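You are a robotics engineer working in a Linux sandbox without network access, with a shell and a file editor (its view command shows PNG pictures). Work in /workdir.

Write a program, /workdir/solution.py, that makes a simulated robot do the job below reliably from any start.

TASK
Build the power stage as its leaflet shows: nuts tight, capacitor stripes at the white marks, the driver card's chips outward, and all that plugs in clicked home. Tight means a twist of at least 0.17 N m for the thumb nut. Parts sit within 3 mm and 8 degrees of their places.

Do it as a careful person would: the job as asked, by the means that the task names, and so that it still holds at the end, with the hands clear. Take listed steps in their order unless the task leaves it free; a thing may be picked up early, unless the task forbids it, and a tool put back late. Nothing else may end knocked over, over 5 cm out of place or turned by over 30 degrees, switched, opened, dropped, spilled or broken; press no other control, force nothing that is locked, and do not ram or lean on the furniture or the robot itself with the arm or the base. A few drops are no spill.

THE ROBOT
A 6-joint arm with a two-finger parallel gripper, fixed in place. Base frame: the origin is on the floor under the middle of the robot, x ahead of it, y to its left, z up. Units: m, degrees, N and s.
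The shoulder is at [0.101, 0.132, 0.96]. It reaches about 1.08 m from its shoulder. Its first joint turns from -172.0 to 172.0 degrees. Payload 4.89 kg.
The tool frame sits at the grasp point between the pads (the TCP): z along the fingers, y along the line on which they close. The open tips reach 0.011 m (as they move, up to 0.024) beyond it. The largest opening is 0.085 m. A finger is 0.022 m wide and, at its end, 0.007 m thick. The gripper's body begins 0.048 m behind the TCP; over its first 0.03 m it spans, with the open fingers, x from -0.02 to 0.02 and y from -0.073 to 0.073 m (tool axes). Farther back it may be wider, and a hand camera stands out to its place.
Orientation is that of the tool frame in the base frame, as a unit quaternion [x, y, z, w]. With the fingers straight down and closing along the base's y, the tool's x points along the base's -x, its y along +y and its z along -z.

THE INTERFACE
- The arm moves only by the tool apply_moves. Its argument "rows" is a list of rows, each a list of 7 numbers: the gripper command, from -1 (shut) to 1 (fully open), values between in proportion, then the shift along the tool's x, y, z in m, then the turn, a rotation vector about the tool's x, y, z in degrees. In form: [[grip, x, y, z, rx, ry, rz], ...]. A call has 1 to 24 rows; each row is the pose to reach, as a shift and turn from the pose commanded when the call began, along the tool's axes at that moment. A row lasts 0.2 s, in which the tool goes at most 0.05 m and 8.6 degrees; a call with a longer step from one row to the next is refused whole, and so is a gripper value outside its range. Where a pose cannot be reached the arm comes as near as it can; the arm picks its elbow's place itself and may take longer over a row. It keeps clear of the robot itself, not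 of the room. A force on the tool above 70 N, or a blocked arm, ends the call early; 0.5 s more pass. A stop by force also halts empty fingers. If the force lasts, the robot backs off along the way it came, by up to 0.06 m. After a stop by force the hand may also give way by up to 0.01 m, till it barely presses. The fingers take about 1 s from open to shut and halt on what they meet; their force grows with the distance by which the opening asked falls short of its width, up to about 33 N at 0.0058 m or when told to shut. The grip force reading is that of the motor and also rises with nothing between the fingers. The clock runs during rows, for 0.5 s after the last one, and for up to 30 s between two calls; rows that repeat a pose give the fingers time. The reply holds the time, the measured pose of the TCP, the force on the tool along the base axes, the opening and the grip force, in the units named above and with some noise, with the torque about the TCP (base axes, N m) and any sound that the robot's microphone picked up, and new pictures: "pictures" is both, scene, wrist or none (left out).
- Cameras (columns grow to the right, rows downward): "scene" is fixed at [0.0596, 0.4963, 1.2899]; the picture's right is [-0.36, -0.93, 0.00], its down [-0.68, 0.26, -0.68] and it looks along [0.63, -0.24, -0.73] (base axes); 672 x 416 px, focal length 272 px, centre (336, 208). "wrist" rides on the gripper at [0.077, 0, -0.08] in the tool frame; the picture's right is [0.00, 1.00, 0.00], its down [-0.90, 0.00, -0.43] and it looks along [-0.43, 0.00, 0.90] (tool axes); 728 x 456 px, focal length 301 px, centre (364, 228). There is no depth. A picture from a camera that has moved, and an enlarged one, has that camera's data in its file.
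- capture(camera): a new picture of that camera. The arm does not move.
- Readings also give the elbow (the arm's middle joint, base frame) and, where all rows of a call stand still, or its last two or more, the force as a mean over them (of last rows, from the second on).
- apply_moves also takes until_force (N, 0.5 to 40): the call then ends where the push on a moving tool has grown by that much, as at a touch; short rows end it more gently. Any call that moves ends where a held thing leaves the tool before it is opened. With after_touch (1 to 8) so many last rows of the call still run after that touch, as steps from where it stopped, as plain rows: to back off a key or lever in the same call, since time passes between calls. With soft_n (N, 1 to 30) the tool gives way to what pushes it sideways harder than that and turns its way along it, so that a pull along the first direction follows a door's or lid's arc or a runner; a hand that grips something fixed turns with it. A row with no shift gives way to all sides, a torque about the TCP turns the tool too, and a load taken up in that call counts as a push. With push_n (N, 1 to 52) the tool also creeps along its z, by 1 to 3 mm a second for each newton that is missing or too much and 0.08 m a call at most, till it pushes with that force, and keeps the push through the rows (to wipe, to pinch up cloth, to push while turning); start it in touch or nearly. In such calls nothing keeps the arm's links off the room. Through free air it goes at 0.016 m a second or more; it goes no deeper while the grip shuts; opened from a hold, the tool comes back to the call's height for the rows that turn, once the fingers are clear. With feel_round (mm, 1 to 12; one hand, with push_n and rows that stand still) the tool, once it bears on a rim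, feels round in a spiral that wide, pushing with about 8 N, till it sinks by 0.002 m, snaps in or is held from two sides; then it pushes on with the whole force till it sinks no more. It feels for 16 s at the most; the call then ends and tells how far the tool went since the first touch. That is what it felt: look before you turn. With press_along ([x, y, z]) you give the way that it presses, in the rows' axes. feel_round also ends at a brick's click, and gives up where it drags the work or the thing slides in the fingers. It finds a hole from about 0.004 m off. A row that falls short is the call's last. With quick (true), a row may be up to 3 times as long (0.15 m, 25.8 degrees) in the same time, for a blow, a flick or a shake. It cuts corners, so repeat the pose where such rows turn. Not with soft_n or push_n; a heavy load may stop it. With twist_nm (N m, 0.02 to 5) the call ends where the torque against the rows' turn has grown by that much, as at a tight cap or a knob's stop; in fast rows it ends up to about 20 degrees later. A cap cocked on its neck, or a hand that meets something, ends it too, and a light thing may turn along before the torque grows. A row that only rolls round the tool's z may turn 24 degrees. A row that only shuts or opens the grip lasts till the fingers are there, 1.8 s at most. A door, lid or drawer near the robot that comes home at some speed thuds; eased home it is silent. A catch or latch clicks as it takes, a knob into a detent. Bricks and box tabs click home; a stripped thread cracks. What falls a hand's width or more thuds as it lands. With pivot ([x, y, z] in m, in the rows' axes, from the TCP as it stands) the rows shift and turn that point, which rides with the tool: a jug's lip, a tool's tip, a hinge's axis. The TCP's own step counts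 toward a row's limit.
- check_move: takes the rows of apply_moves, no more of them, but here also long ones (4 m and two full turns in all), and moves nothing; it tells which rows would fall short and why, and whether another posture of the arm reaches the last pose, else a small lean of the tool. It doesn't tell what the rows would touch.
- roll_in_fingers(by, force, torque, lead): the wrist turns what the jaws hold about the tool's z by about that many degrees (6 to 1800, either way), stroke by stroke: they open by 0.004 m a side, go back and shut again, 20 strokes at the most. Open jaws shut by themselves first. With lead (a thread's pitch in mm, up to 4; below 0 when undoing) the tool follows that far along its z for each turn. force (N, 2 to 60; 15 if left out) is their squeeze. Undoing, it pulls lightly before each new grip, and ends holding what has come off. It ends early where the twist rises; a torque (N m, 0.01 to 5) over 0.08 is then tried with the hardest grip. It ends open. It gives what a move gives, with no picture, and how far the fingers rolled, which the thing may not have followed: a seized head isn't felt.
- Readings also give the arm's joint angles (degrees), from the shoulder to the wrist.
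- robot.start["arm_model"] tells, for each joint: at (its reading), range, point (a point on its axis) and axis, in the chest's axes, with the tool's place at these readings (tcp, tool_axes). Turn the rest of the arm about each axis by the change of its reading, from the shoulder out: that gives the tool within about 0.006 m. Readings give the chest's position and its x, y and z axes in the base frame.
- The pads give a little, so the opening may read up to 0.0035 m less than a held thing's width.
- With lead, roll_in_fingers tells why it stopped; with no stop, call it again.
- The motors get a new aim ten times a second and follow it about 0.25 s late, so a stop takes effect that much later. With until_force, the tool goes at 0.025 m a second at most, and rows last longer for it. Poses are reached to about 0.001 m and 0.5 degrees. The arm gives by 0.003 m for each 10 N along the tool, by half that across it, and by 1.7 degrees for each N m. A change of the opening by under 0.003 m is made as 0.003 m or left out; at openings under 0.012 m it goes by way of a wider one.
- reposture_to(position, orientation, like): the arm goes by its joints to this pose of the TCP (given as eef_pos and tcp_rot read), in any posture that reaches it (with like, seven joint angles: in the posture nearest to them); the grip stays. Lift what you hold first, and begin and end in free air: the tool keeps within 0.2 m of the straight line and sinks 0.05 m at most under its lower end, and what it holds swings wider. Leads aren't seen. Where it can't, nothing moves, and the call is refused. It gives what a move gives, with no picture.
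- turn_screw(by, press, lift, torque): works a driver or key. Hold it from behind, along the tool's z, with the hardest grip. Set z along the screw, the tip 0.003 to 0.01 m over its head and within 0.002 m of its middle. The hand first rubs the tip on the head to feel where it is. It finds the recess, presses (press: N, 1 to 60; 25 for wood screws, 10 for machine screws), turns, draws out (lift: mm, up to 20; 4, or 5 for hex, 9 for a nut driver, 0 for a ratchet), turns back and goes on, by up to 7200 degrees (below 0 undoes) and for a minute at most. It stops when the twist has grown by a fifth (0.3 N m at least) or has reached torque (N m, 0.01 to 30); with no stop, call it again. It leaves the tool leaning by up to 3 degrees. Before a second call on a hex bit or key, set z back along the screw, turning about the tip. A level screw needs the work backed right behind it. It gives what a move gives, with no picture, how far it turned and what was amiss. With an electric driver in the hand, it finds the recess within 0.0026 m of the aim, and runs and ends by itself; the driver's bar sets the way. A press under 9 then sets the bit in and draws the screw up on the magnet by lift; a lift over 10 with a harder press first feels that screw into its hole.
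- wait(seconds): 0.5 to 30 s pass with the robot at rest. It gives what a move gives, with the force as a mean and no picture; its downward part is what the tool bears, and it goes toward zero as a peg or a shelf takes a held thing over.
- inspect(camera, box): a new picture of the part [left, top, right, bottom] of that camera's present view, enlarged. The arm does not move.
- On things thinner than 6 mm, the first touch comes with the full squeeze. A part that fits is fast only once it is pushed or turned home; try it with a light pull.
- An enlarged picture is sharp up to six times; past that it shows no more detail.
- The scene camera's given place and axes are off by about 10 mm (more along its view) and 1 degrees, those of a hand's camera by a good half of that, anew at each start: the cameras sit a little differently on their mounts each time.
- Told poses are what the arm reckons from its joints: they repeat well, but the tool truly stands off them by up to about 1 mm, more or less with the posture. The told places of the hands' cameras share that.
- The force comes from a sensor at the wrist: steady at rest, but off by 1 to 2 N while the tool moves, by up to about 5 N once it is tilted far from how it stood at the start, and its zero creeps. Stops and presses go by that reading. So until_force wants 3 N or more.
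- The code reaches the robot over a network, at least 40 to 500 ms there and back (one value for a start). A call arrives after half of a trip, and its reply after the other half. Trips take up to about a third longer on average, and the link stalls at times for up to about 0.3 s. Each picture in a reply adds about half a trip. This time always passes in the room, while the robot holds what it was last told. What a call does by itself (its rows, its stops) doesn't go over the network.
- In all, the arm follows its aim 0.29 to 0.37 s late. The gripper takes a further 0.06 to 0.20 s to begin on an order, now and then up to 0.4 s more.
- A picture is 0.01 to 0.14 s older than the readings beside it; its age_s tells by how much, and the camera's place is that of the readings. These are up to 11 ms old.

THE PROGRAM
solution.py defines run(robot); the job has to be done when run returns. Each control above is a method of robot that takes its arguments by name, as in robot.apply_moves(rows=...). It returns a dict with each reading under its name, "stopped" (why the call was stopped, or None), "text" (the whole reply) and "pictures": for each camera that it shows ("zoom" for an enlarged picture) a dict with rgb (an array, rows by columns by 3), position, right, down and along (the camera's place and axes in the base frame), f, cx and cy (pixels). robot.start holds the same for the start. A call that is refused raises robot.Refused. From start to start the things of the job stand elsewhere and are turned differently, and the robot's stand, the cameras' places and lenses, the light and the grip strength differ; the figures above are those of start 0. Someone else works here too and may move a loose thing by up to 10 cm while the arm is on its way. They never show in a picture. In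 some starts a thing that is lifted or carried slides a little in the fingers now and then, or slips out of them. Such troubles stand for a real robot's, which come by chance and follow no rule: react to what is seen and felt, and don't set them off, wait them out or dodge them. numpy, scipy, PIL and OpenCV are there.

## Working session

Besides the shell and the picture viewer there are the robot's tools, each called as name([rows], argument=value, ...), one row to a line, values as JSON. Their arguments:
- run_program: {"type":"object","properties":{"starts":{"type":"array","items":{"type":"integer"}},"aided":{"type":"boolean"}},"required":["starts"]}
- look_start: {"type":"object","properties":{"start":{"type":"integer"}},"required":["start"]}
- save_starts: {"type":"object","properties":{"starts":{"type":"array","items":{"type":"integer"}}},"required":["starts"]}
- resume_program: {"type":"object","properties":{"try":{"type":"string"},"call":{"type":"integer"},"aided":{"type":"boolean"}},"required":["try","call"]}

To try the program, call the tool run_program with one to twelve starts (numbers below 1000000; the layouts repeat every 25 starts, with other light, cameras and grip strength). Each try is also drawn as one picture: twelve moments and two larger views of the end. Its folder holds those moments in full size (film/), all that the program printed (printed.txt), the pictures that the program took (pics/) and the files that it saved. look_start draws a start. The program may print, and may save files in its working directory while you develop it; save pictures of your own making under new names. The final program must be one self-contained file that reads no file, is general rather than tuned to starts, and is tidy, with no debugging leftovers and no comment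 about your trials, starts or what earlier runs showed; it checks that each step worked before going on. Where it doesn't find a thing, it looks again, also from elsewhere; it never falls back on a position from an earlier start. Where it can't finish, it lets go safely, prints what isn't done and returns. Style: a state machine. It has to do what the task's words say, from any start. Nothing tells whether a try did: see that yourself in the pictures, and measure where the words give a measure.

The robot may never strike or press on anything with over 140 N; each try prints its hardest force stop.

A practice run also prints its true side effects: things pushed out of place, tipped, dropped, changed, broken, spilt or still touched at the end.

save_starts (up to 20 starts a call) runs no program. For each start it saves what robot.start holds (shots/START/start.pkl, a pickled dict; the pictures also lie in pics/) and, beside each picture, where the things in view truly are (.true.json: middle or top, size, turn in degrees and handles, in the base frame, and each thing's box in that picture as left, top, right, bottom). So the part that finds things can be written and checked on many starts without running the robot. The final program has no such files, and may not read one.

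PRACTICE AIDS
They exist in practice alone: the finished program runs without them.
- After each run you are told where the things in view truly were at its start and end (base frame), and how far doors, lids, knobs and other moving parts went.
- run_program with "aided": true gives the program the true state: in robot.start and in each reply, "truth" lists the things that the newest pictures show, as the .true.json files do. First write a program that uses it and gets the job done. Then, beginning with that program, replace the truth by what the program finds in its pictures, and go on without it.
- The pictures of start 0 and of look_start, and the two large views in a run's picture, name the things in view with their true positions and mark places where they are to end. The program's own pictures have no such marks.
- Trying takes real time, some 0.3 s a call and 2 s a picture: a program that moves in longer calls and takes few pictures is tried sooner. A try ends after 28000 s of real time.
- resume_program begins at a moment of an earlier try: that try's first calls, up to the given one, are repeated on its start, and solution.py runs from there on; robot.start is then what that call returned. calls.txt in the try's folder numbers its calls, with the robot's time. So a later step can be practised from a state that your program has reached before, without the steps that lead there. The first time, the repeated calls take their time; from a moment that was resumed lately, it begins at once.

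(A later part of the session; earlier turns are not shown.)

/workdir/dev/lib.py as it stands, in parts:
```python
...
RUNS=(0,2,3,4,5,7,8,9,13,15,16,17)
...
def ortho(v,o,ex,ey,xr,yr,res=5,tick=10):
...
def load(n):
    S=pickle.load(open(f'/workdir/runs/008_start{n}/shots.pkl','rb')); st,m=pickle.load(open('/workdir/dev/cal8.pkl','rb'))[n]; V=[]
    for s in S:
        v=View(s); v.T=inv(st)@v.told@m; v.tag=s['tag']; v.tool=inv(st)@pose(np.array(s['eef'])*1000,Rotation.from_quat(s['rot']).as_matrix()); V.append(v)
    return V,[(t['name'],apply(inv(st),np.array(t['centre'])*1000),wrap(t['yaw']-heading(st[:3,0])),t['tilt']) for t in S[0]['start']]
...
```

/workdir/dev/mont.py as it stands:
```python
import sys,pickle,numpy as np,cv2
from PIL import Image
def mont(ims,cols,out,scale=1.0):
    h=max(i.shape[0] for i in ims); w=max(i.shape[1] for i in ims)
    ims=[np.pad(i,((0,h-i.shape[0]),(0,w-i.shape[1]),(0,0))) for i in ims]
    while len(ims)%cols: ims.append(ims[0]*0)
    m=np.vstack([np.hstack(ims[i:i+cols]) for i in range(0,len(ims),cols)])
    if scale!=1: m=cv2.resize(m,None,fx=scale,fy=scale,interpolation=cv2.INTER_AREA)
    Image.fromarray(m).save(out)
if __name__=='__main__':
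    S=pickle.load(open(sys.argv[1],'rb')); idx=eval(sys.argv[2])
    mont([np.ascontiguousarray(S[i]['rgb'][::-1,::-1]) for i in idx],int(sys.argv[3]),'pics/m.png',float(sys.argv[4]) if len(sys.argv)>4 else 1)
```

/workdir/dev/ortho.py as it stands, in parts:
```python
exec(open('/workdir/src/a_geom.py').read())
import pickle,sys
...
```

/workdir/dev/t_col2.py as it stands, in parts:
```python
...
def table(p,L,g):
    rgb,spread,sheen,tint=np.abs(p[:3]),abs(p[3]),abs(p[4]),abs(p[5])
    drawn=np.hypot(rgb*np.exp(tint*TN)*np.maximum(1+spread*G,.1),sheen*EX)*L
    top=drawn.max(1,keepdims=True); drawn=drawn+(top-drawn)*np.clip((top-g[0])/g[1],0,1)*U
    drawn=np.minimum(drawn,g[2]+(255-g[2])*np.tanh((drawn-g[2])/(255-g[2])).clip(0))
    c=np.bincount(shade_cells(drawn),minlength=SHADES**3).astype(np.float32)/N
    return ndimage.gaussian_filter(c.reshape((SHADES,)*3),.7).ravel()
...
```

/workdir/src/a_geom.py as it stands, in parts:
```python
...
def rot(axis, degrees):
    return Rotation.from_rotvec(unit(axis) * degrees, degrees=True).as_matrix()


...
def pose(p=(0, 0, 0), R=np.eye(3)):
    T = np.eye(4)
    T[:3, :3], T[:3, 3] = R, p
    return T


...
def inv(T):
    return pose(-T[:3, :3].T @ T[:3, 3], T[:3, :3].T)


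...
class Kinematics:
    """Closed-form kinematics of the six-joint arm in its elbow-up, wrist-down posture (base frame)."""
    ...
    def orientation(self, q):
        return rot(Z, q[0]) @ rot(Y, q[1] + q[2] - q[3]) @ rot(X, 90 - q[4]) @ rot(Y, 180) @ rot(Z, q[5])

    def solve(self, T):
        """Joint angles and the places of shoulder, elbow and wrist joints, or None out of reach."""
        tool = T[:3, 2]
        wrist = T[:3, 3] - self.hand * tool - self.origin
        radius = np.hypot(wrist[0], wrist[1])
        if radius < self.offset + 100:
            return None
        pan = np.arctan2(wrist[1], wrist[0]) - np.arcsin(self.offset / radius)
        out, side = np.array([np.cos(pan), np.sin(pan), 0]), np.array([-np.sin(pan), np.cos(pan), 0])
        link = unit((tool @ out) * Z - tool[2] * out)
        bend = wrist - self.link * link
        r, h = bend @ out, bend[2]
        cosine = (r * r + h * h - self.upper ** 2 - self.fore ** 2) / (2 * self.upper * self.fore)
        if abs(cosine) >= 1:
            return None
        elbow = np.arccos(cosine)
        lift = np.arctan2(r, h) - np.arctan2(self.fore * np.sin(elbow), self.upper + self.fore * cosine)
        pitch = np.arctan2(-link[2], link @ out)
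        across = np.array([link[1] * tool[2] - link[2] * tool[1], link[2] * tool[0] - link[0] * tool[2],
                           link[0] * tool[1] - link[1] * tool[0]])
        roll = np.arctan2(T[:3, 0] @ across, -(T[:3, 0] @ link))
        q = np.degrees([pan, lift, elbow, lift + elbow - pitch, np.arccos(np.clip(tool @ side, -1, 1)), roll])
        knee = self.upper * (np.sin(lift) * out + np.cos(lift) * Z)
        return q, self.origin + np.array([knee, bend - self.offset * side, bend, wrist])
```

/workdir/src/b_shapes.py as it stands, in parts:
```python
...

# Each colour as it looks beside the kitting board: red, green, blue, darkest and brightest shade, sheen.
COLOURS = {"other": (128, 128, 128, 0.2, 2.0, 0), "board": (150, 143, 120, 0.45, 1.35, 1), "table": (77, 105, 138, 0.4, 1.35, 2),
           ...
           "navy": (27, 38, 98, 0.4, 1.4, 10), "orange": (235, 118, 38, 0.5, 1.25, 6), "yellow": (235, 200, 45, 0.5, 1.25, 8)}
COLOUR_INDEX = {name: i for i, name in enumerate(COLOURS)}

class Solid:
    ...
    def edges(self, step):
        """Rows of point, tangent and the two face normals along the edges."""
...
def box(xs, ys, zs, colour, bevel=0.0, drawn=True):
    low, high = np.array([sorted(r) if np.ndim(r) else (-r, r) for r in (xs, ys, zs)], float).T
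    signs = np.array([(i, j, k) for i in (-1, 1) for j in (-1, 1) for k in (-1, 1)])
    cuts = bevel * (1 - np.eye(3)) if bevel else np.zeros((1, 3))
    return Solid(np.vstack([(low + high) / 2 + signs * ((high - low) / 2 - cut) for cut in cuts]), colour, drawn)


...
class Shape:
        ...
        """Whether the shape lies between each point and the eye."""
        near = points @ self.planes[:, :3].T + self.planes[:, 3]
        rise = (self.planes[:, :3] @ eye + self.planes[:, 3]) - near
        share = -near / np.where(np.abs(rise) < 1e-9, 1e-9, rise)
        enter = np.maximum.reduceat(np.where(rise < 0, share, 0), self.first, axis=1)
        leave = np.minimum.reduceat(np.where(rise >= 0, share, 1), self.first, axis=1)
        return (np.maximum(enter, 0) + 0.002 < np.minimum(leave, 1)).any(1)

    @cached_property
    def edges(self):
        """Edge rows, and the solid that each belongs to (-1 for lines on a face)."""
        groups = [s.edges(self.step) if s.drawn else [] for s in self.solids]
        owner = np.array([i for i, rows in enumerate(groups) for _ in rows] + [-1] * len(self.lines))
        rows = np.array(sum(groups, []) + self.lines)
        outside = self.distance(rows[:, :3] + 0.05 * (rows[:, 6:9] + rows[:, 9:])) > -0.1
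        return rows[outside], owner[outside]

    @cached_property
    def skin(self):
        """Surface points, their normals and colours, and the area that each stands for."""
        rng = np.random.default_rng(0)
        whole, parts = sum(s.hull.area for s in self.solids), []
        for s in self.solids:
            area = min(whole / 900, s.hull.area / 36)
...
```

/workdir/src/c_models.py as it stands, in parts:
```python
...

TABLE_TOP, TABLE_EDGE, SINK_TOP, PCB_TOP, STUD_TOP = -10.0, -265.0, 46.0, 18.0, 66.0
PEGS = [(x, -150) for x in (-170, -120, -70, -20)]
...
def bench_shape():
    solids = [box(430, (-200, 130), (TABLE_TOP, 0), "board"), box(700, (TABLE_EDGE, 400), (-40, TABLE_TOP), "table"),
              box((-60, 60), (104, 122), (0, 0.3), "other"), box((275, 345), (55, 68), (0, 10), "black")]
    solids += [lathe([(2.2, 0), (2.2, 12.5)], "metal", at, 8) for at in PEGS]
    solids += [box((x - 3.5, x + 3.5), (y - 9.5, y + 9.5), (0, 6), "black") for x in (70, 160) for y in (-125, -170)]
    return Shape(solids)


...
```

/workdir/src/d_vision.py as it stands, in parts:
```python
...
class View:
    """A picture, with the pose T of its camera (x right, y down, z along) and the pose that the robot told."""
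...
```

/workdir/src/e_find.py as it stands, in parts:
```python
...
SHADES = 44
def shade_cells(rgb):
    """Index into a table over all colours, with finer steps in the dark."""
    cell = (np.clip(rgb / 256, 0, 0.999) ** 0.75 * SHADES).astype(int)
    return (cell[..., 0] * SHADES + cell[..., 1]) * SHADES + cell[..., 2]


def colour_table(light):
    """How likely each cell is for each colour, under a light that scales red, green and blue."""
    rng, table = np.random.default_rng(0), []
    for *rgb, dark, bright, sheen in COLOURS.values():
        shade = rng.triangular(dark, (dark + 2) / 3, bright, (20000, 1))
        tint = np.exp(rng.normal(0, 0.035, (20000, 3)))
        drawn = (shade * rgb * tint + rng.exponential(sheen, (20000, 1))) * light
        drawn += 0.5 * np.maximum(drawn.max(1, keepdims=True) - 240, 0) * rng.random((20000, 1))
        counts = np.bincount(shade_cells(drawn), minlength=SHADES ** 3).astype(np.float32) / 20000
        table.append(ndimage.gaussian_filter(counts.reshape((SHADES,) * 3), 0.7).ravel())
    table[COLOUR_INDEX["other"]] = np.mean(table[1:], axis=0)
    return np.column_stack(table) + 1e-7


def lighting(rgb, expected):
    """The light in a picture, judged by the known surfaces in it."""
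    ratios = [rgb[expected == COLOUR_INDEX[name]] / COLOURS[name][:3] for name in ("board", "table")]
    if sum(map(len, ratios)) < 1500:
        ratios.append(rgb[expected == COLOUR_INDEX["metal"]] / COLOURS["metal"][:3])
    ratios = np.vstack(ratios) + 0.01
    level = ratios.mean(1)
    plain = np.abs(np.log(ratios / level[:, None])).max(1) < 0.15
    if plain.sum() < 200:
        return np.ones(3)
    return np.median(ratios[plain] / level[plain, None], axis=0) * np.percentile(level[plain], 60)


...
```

```bash
cd /workdir; python3 - <<'E'
p='/workdir/src/b_shapes.py'; s=open(p).read()
i=s.index('# Each colour as'); j=s.index('COLOUR_INDEX =')
s=s[:i]+'''# Each colour as it looks beside the kitting board: red, green, blue, the spread of its shading, and its sheen.
COLOURS = {"other": (128, 128, 128, 0.5, 0), "board": (144, 137, 114, 0.19, 3), "table": (69, 97, 130, 0.19, 11),
           "metal": (138, 138, 134, 0.33, 25), "green": (25, 92, 53, 0.31, 34), "red": (140, 39, 31, 0.33, 15),
           "blue": (43, 85, 175, 0.27, 16), "brass": (144, 117, 49, 0.37, 20), "white": (228, 228, 218, 0.28, 7),
           "black": (40, 40, 39, 0.4, 22), "pink": (228, 164, 167, 0.13, 7), "copper": (145, 78, 36, 0.36, 16),
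           "navy": (35, 47, 92, 0.28, 30), "orange": (208, 101, 24, 0.21, 19), "yellow": (226, 190, 20, 0.31, 21)}
'''+s[j:]
open(p,'w').write(s)
p='/workdir/src/e_find.py'; s=open(p).read()
i=s.index('    rng, table = '); j=s.index('        table.append(')
s=s[:i]+'''    rng, table, count = np.random.default_rng(0), [], 20000
    shade, tint = rng.normal(size=(count, 1)), np.exp(rng.normal(0, 0.015, (count, 3)))
    glare, wash = rng.exponential(1, (count, 1)), rng.random((count, 1))
    for *rgb, spread, sheen in COLOURS.values():
        drawn = np.hypot(rgb * tint * np.maximum(1 + spread * shade, 0.1), sheen * glare) * light
        top = drawn.max(1, keepdims=True)
        drawn += (top - drawn) * np.clip((top - 163) / 320, 0, 1) * wash
        drawn = np.minimum(drawn, 203 + 52 * np.tanh(np.maximum(drawn - 203, 0) / 52))
        counts = np.bincount(shade_cells(drawn), minlength=SHADES ** 3).astype(np.float32) / count
'''+s[j:]
s=s.replace('''    ratios = [rgb[expected == COLOUR_INDEX[name]] / COLOURS[name][:3] for name in ("board", "table")]
    if sum(map(len, ratios)) < 1500:
        ratios.append(rgb[expected == COLOUR_INDEX["metal"]] / COLOURS["metal"][:3])
''','''    ratios = [rgb[expected == COLOUR_INDEX["board"]] / (150, 143, 120), rgb[expected == COLOUR_INDEX["table"]] / (77, 105, 138)]
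    if sum(map(len, ratios)) < 1500:
        ratios.append(rgb[expected == COLOUR_INDEX["metal"]] / (170, 171, 170))
''')
open(p,'w').write(s)
E
time python3 dev/t_find.py
```

```text
3  1 module      seed 22 err 5.7 tilt 25/0 edges 0.40 col 1.56 t 0.4 1.2 BAD
8 15 relay       seed 2 err 1.2 tilt 90/112 edges 0.71 col 2.73 t 0.4 0.7 BAD
17  1 module      seed 28 err 6.8 tilt 25/0 edges 0.36 col 1.18 t 0.3 0.8 BAD
17 15 relay       seed 2 err 1.4 tilt 90/112 edges 0.65 col 2.57 t 0.5 0.8 BAD

blue bar 12 edges [0.87 0.91 1.  ] colour [2.18 2.53 2.62]
capacitor 36 edges [0.83 0.92 0.97] colour [1.81 2.52 2.85]
fan 12 edges [0.78 0.82 0.9 ] colour [2.   2.46 2.81]
module 10 edges [0.71 0.77 0.88] colour [0.94 1.6  1.93]
nut 36 edges [0.87 0.94 0.99] colour [2.06 2.58 2.85]
plate 12 edges [0.83 0.92 0.98] colour [2.69 2.84 2.92]
relay 10 edges [0.76 0.96 1.  ] colour [2.72 2.9  2.97]
transformer 12 edges [0.76 0.84 0.93] colour [2.45 2.65 2.84]
real	0m49.361s
user	1m31.116s
sys	0m5.386s
```

```bash
cd /workdir; python3 - <<'E'
exec(open('/workdir/dev/lib.py').read())
ims=[]
for n in RUNS:
    V,th=load(n)
    for v in V:
        if v.tag=='15': ims.append(cv2.resize(np.ascontiguousarray(v.rgb[::-1,::-1][138:318,274:454]),None,fx=1.8,fy=1.8,interpolation=cv2.INTER_CUBIC))
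mont(ims,6,'pics/m.png',1)
E
```

```text
(no output)
```

View /workdir/pics/m.png

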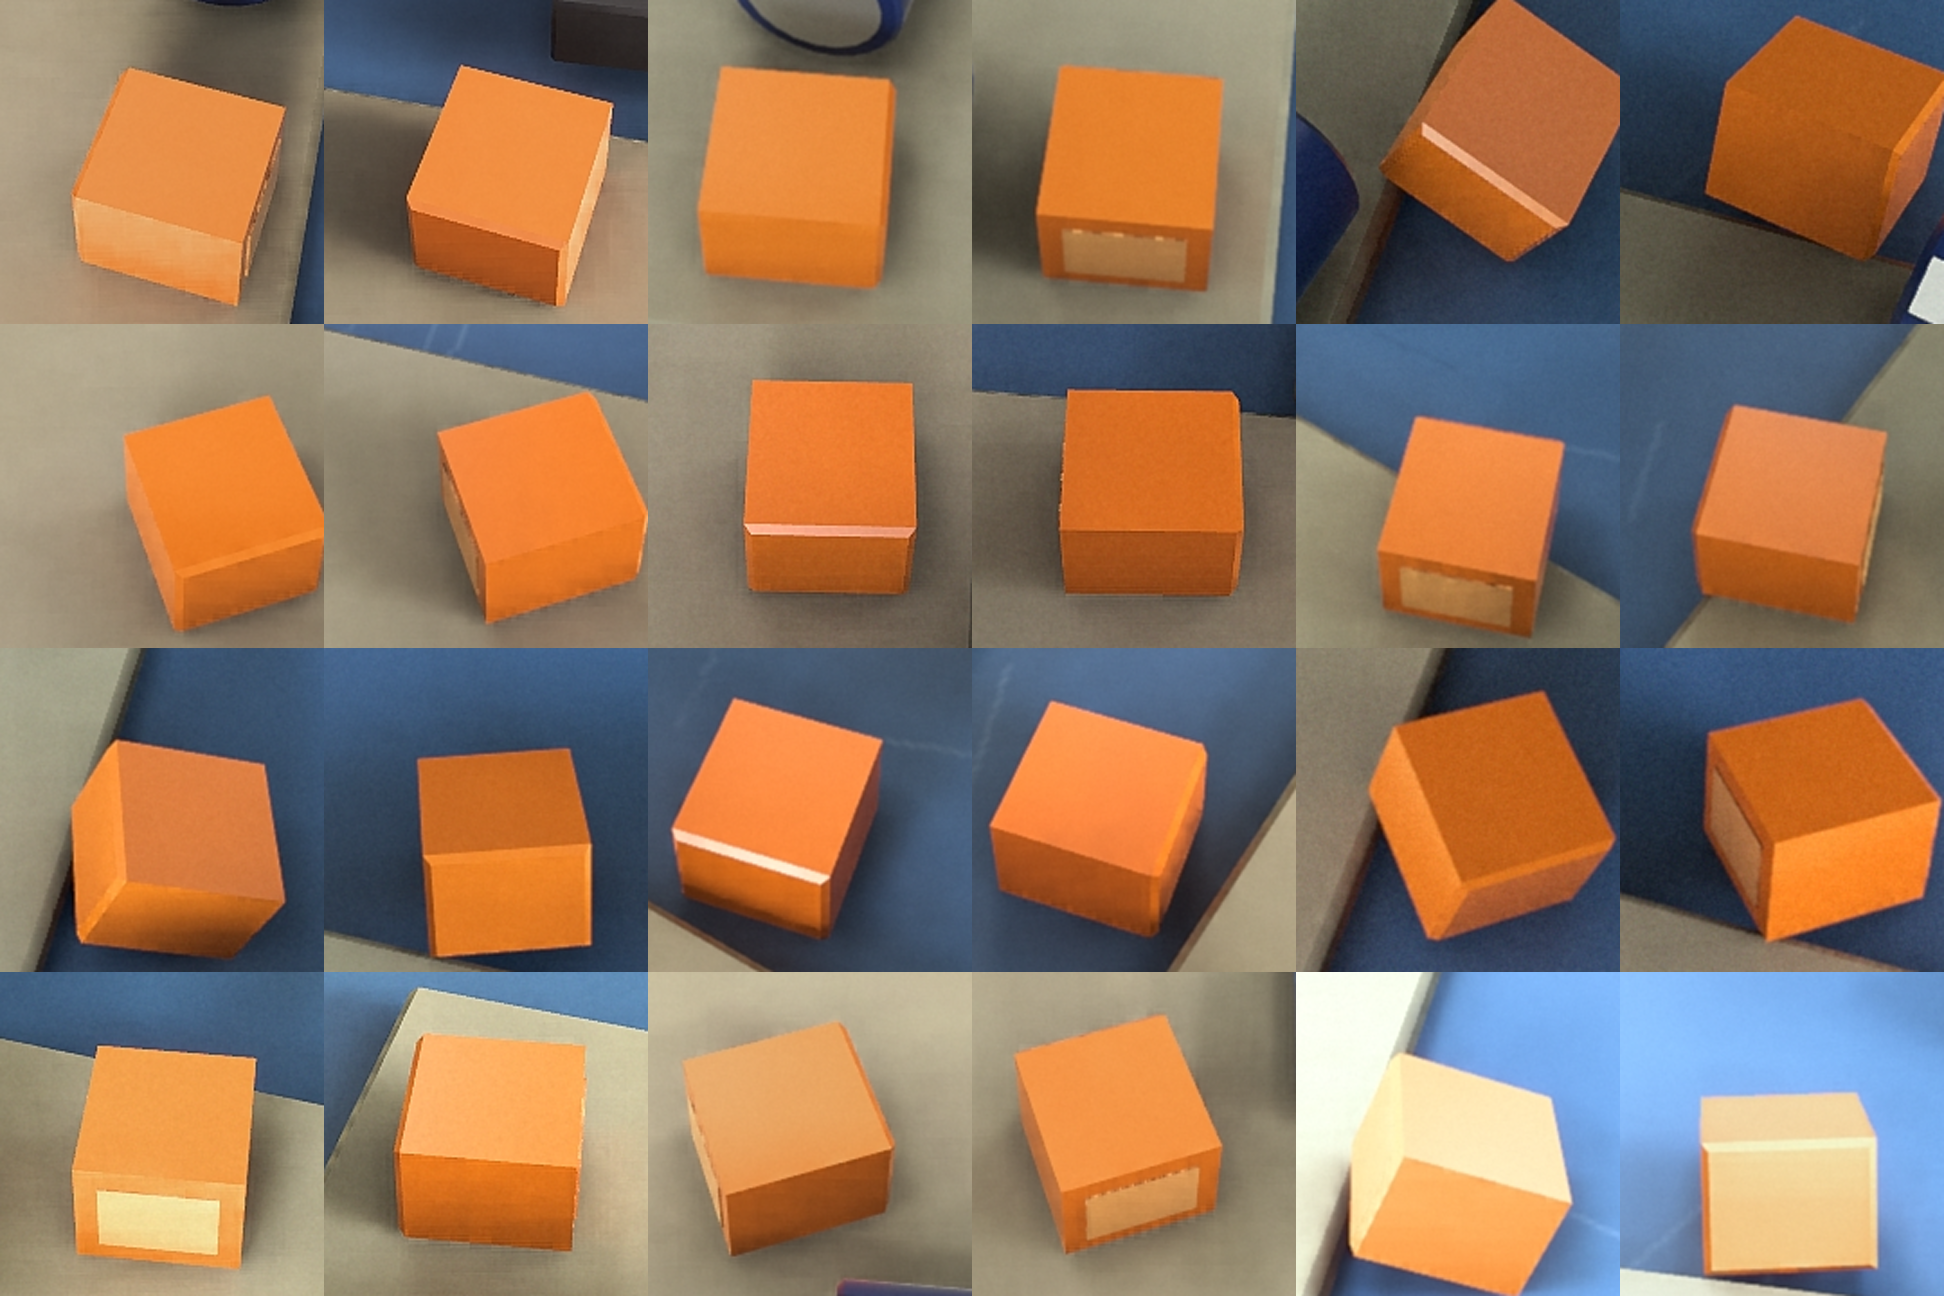

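```bash
cd /workdir; ls runs/008_start2/film | head -20; python3 - <<'E'
exec(open('/workdir/dev/lib.py').read())
ims=[]
for n in (0,2,3,4,5,8,9,13):
    s=pickle.load(open(f'shots/{n}/start.pkl','rb')); st,m=pickle.load(open('dev/cal8.pkl','rb'))[n]
    v=View(s['pictures']['scene']); v.T=inv(st)@v.told
    ims.append(ortho(v,(0,0,-10),X,Y,(-800,800),(-350,550),.6,100))
mont(ims,2,'pics/m.png',1)
E
```

```text
00_0s.png
01_14s.png
02_19s.png
03_31s.png
04_43s.png
05_50s.png
06_64s.png
07_73s.png
08_89s.png
09_103s.png
10_110s.png
11_122s.png
```

View /workdir/pics/m.png

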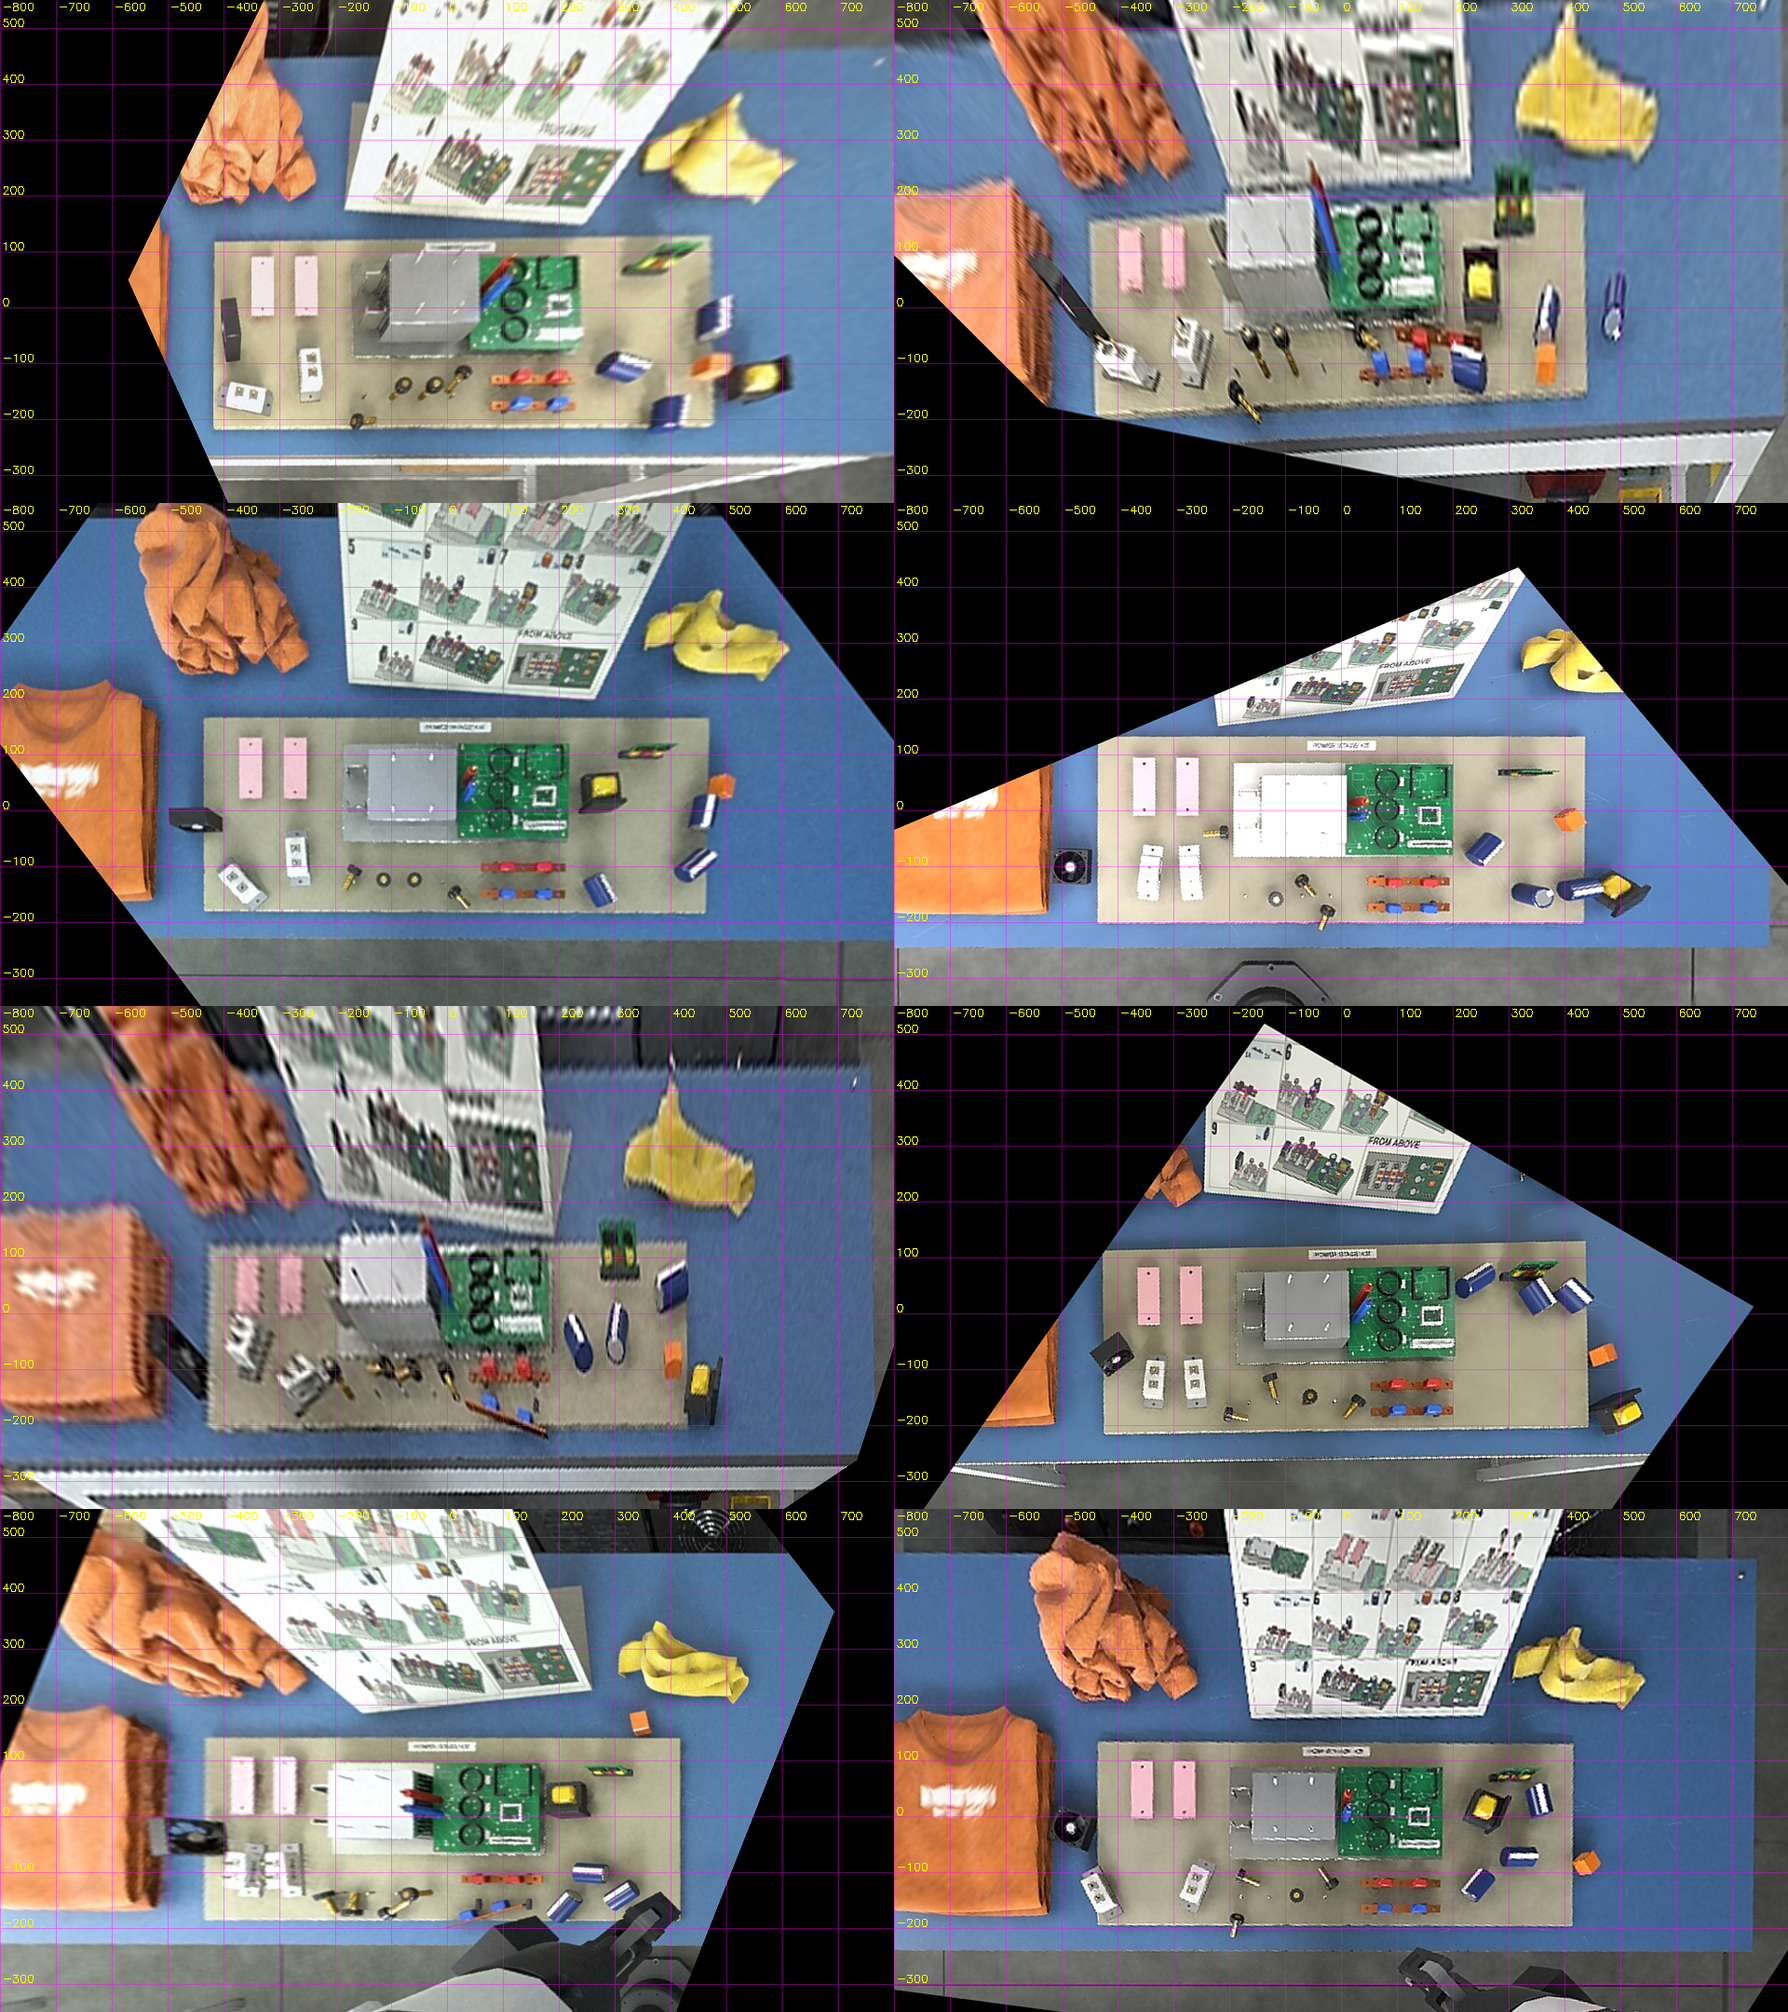

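View /workdir/runs/008_start2/film.png

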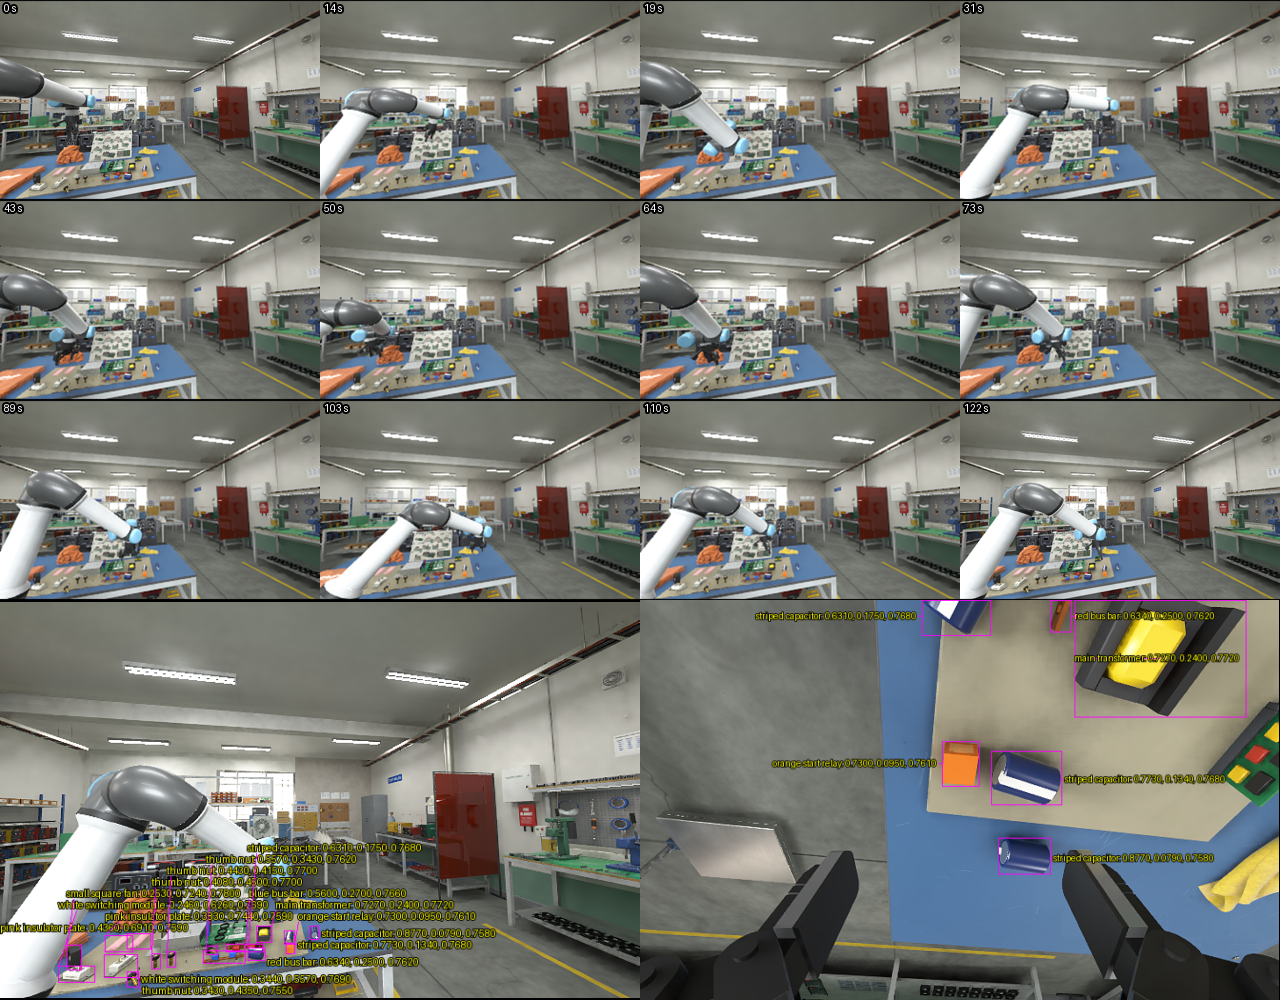

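```bash
cd /workdir; python3 - <<'E'
p='/workdir/src/c_models.py'; s=open(p).read()
s=s.replace("-10.0, -265.0,","-10.0, -250.0,").replace("box(700, (TABLE_EDGE, 400)","box(750, (TABLE_EDGE, 450)")
open(p,'w').write(s)
p='/workdir/src/b_shapes.py'; s=open(p).read()
s=s.replace('''    @cached_property
    def exposure(self):''','''    @cached_property
    def cloud(self):
        """Points that outline the shape as an obstacle."""
        points = np.vstack([self.edges[0][:, :3], self.skin[0], self.corners])
        return points[np.unique((points / 2.5).round(), axis=0, return_index=True)[1]]

    @cached_property
    def exposure(self):''')
open(p,'w').write(s)
p='/workdir/src/a_geom.py'; s=open(p).read()
s=s.replace('''    def solve(self, T):''','''    def forward(self, q):
        R, plane = self.orientation(q), rot(Z, q[0])
        lean = [rot(Y, a) for a in (q[1], q[1] + q[2], q[1] + q[2] - q[3])]
        wrist = self.upper * lean[0][:, 2] + self.fore * lean[1][:, 2] + self.link * lean[2][:, 0] + self.offset * Y
        return pose(self.origin + plane @ wrist + self.hand * R[:, 2], R)

    def solve(self, T):''')
open(p,'w').write(s)
E
python3 - <<'E'
exec(open('/workdir/dev/lib.py').read())
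s=pickle.load(open('shots/1/start.pkl','rb')); k=Kinematics(s); print(vars(k)); print(s['text'])
q=np.delete(s['joint angles'],2); print(q,k.forward(q),s['eef_pos'])
for q in ([20,30,70,100,60,100],[-40,10,90,130,130,-150]): print(k.solve(k.forward(np.array(q,float)))[0])
for n in range(20):
    s=pickle.load(open(f'shots/{n}/start.pkl','rb')); print(n,s['eef_pos'],s['tcp_rot'],Kinematics(s).origin,end=' | ')
E
```

```text
{'origin': array([ 59.8,  -0.1, 960.2]), 'upper': np.float64(425.0022167324705), 'fore': np.float64(391.90601697785576), 'offset': np.float64(133.93486999999996), 'link': np.float64(99.96209319761212), 'hand': np.float64(242.03041), 'limits': array([[-170.,  170.],
       [ -95.,  112.],
       [   2.,  164.],
       [ -66.,  273.],
       [-170.,  170.],
       [-175.,  175.]])}
t: 0.0
eef_pos: [0.4163, 0.4065, 1.0942]
tcp_rot: [0.0, 1.0, 0.0, 0.0]
contact_force: [0.0, 0.0, 0.0]
wrist_torque: [0.0, 0.0, 0.0]
grip_width: 0.0853
gripper_force: 0.2
joint angles: [34.4, 4.7, 0.0, 92.3, 97.0, 90.0, 34.4]
elbow: [0.0838, 0.0248, 1.3838]
chest position: [-0.0002, -0.0001, 0.9602]
chest axes: [[1.0, 0.0, 0.0], [0.0, 1.0, 0.0], [0.0, 0.0, 1.0]]
[34.4  4.7 92.3 97.  90.  34.4] [[  -1.      0.      0.    416.3 ]
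 [  -0.      1.      0.    406.32]
 [  -0.      0.     -1.   1093.98]
 [   0.      0.      0.      1.  ]] [0.4163, 0.4065, 1.0942]
[ 20.  30.  70. 100.  60. 100.]
[ -40.   10.   90.  130.  130. -150.]
0 [0.5721, -0.0207, 1.0343] [0.0, 1.0, 0.0, -0.001] [ 60.   0. 960.] | 1 [0.4163, 0.4065, 1.0942] [0.0, 1.0, 0.0, 0.0] [ 59.8  -0.1 960.2] | 2 [0.3529, 0.4151, 1.0947] [0.001, 1.0, 0.001, -0.001] [ 59.9   0.  960. ] | 3 [0.5402, 0.1516, 1.0256] [-0.001, 1.0, 0.001, 0.0] [ 59.9   0.1 960. ] | 4 [0.1288, 0.546, 1.0115] [0.001, 1.0, 0.0, 0.0] [ 59.8  -0.1 960.1] | 5 [0.3933, 0.4455, 1.0084] [-0.001, 1.0, -0.001, 0.0] [ 60.    0.1 960. ] | 6 [0.4396, 0.3723, 1.1024] [0.0, 1.0, 0.0, 0.0] [ 60.2   0.1 959.8] | 7 [0.4457, 0.377, 1.0157] [0.0, 1.0, 0.0, 0.0] [ 60.1   0.3 960. ] | 8 [0.0243, 0.4529, 1.0724] [0.0, 1.0, 0.0, 0.0] [ 59.9  -0.1 959.9] | 9 [0.2214, -0.5202, 1.0199] [0.0, 1.0, 0.0, 0.0] [ 60.1  -0.1 960.1] | 10 [0.5962, -0.0804, 1.0695] [0.0, 1.0, 0.0, 0.0] [ 59.9   0.  960. ] | 11 [0.362, 0.3007, 1.0051] [0.001, 1.0, 0.0, -0.001] [ 60.1   0.  960.2] | 12 [0.5167, 0.0457, 1.0849] [0.0, 1.0, 0.0, 0.001] [ 59.9  -0.1 960.2] | 13 [0.4545, 0.3506, 1.0933] [0.0, 1.0, 0.0, 0.0] [ 59.9   0.  960. ] | 14 [0.3187, 0.5545, 1.0942] [0.0, 1.0, 0.0, 0.0] [ 59.9   0.  960.1] | 15 [0.5971, 0.0403, 1.0278] [0.0, 1.0, 0.0, 0.0] [ 59.9   0.  960. ] | 16 [0.5729, 0.0727, 1.0829] [0.0, 1.0, 0.0, 0.0] [ 59.9  -0.1 960. ] | 17 [0.5564, -0.0668, 1.09] [0.0, 1.0, 0.0, 0.0] [ 60.   -0.1 959.9] | 18 [0.4322, 0.2409, 1.0626] [0.0, 1.0, 0.0, 0.0] [ 60.    0.1 960. ] | 19 [0.1982, 0.5625, 1.1106] [0.0, 1.0, 0.0, 0.0] [ 60.1   0.  959.9] | 
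```

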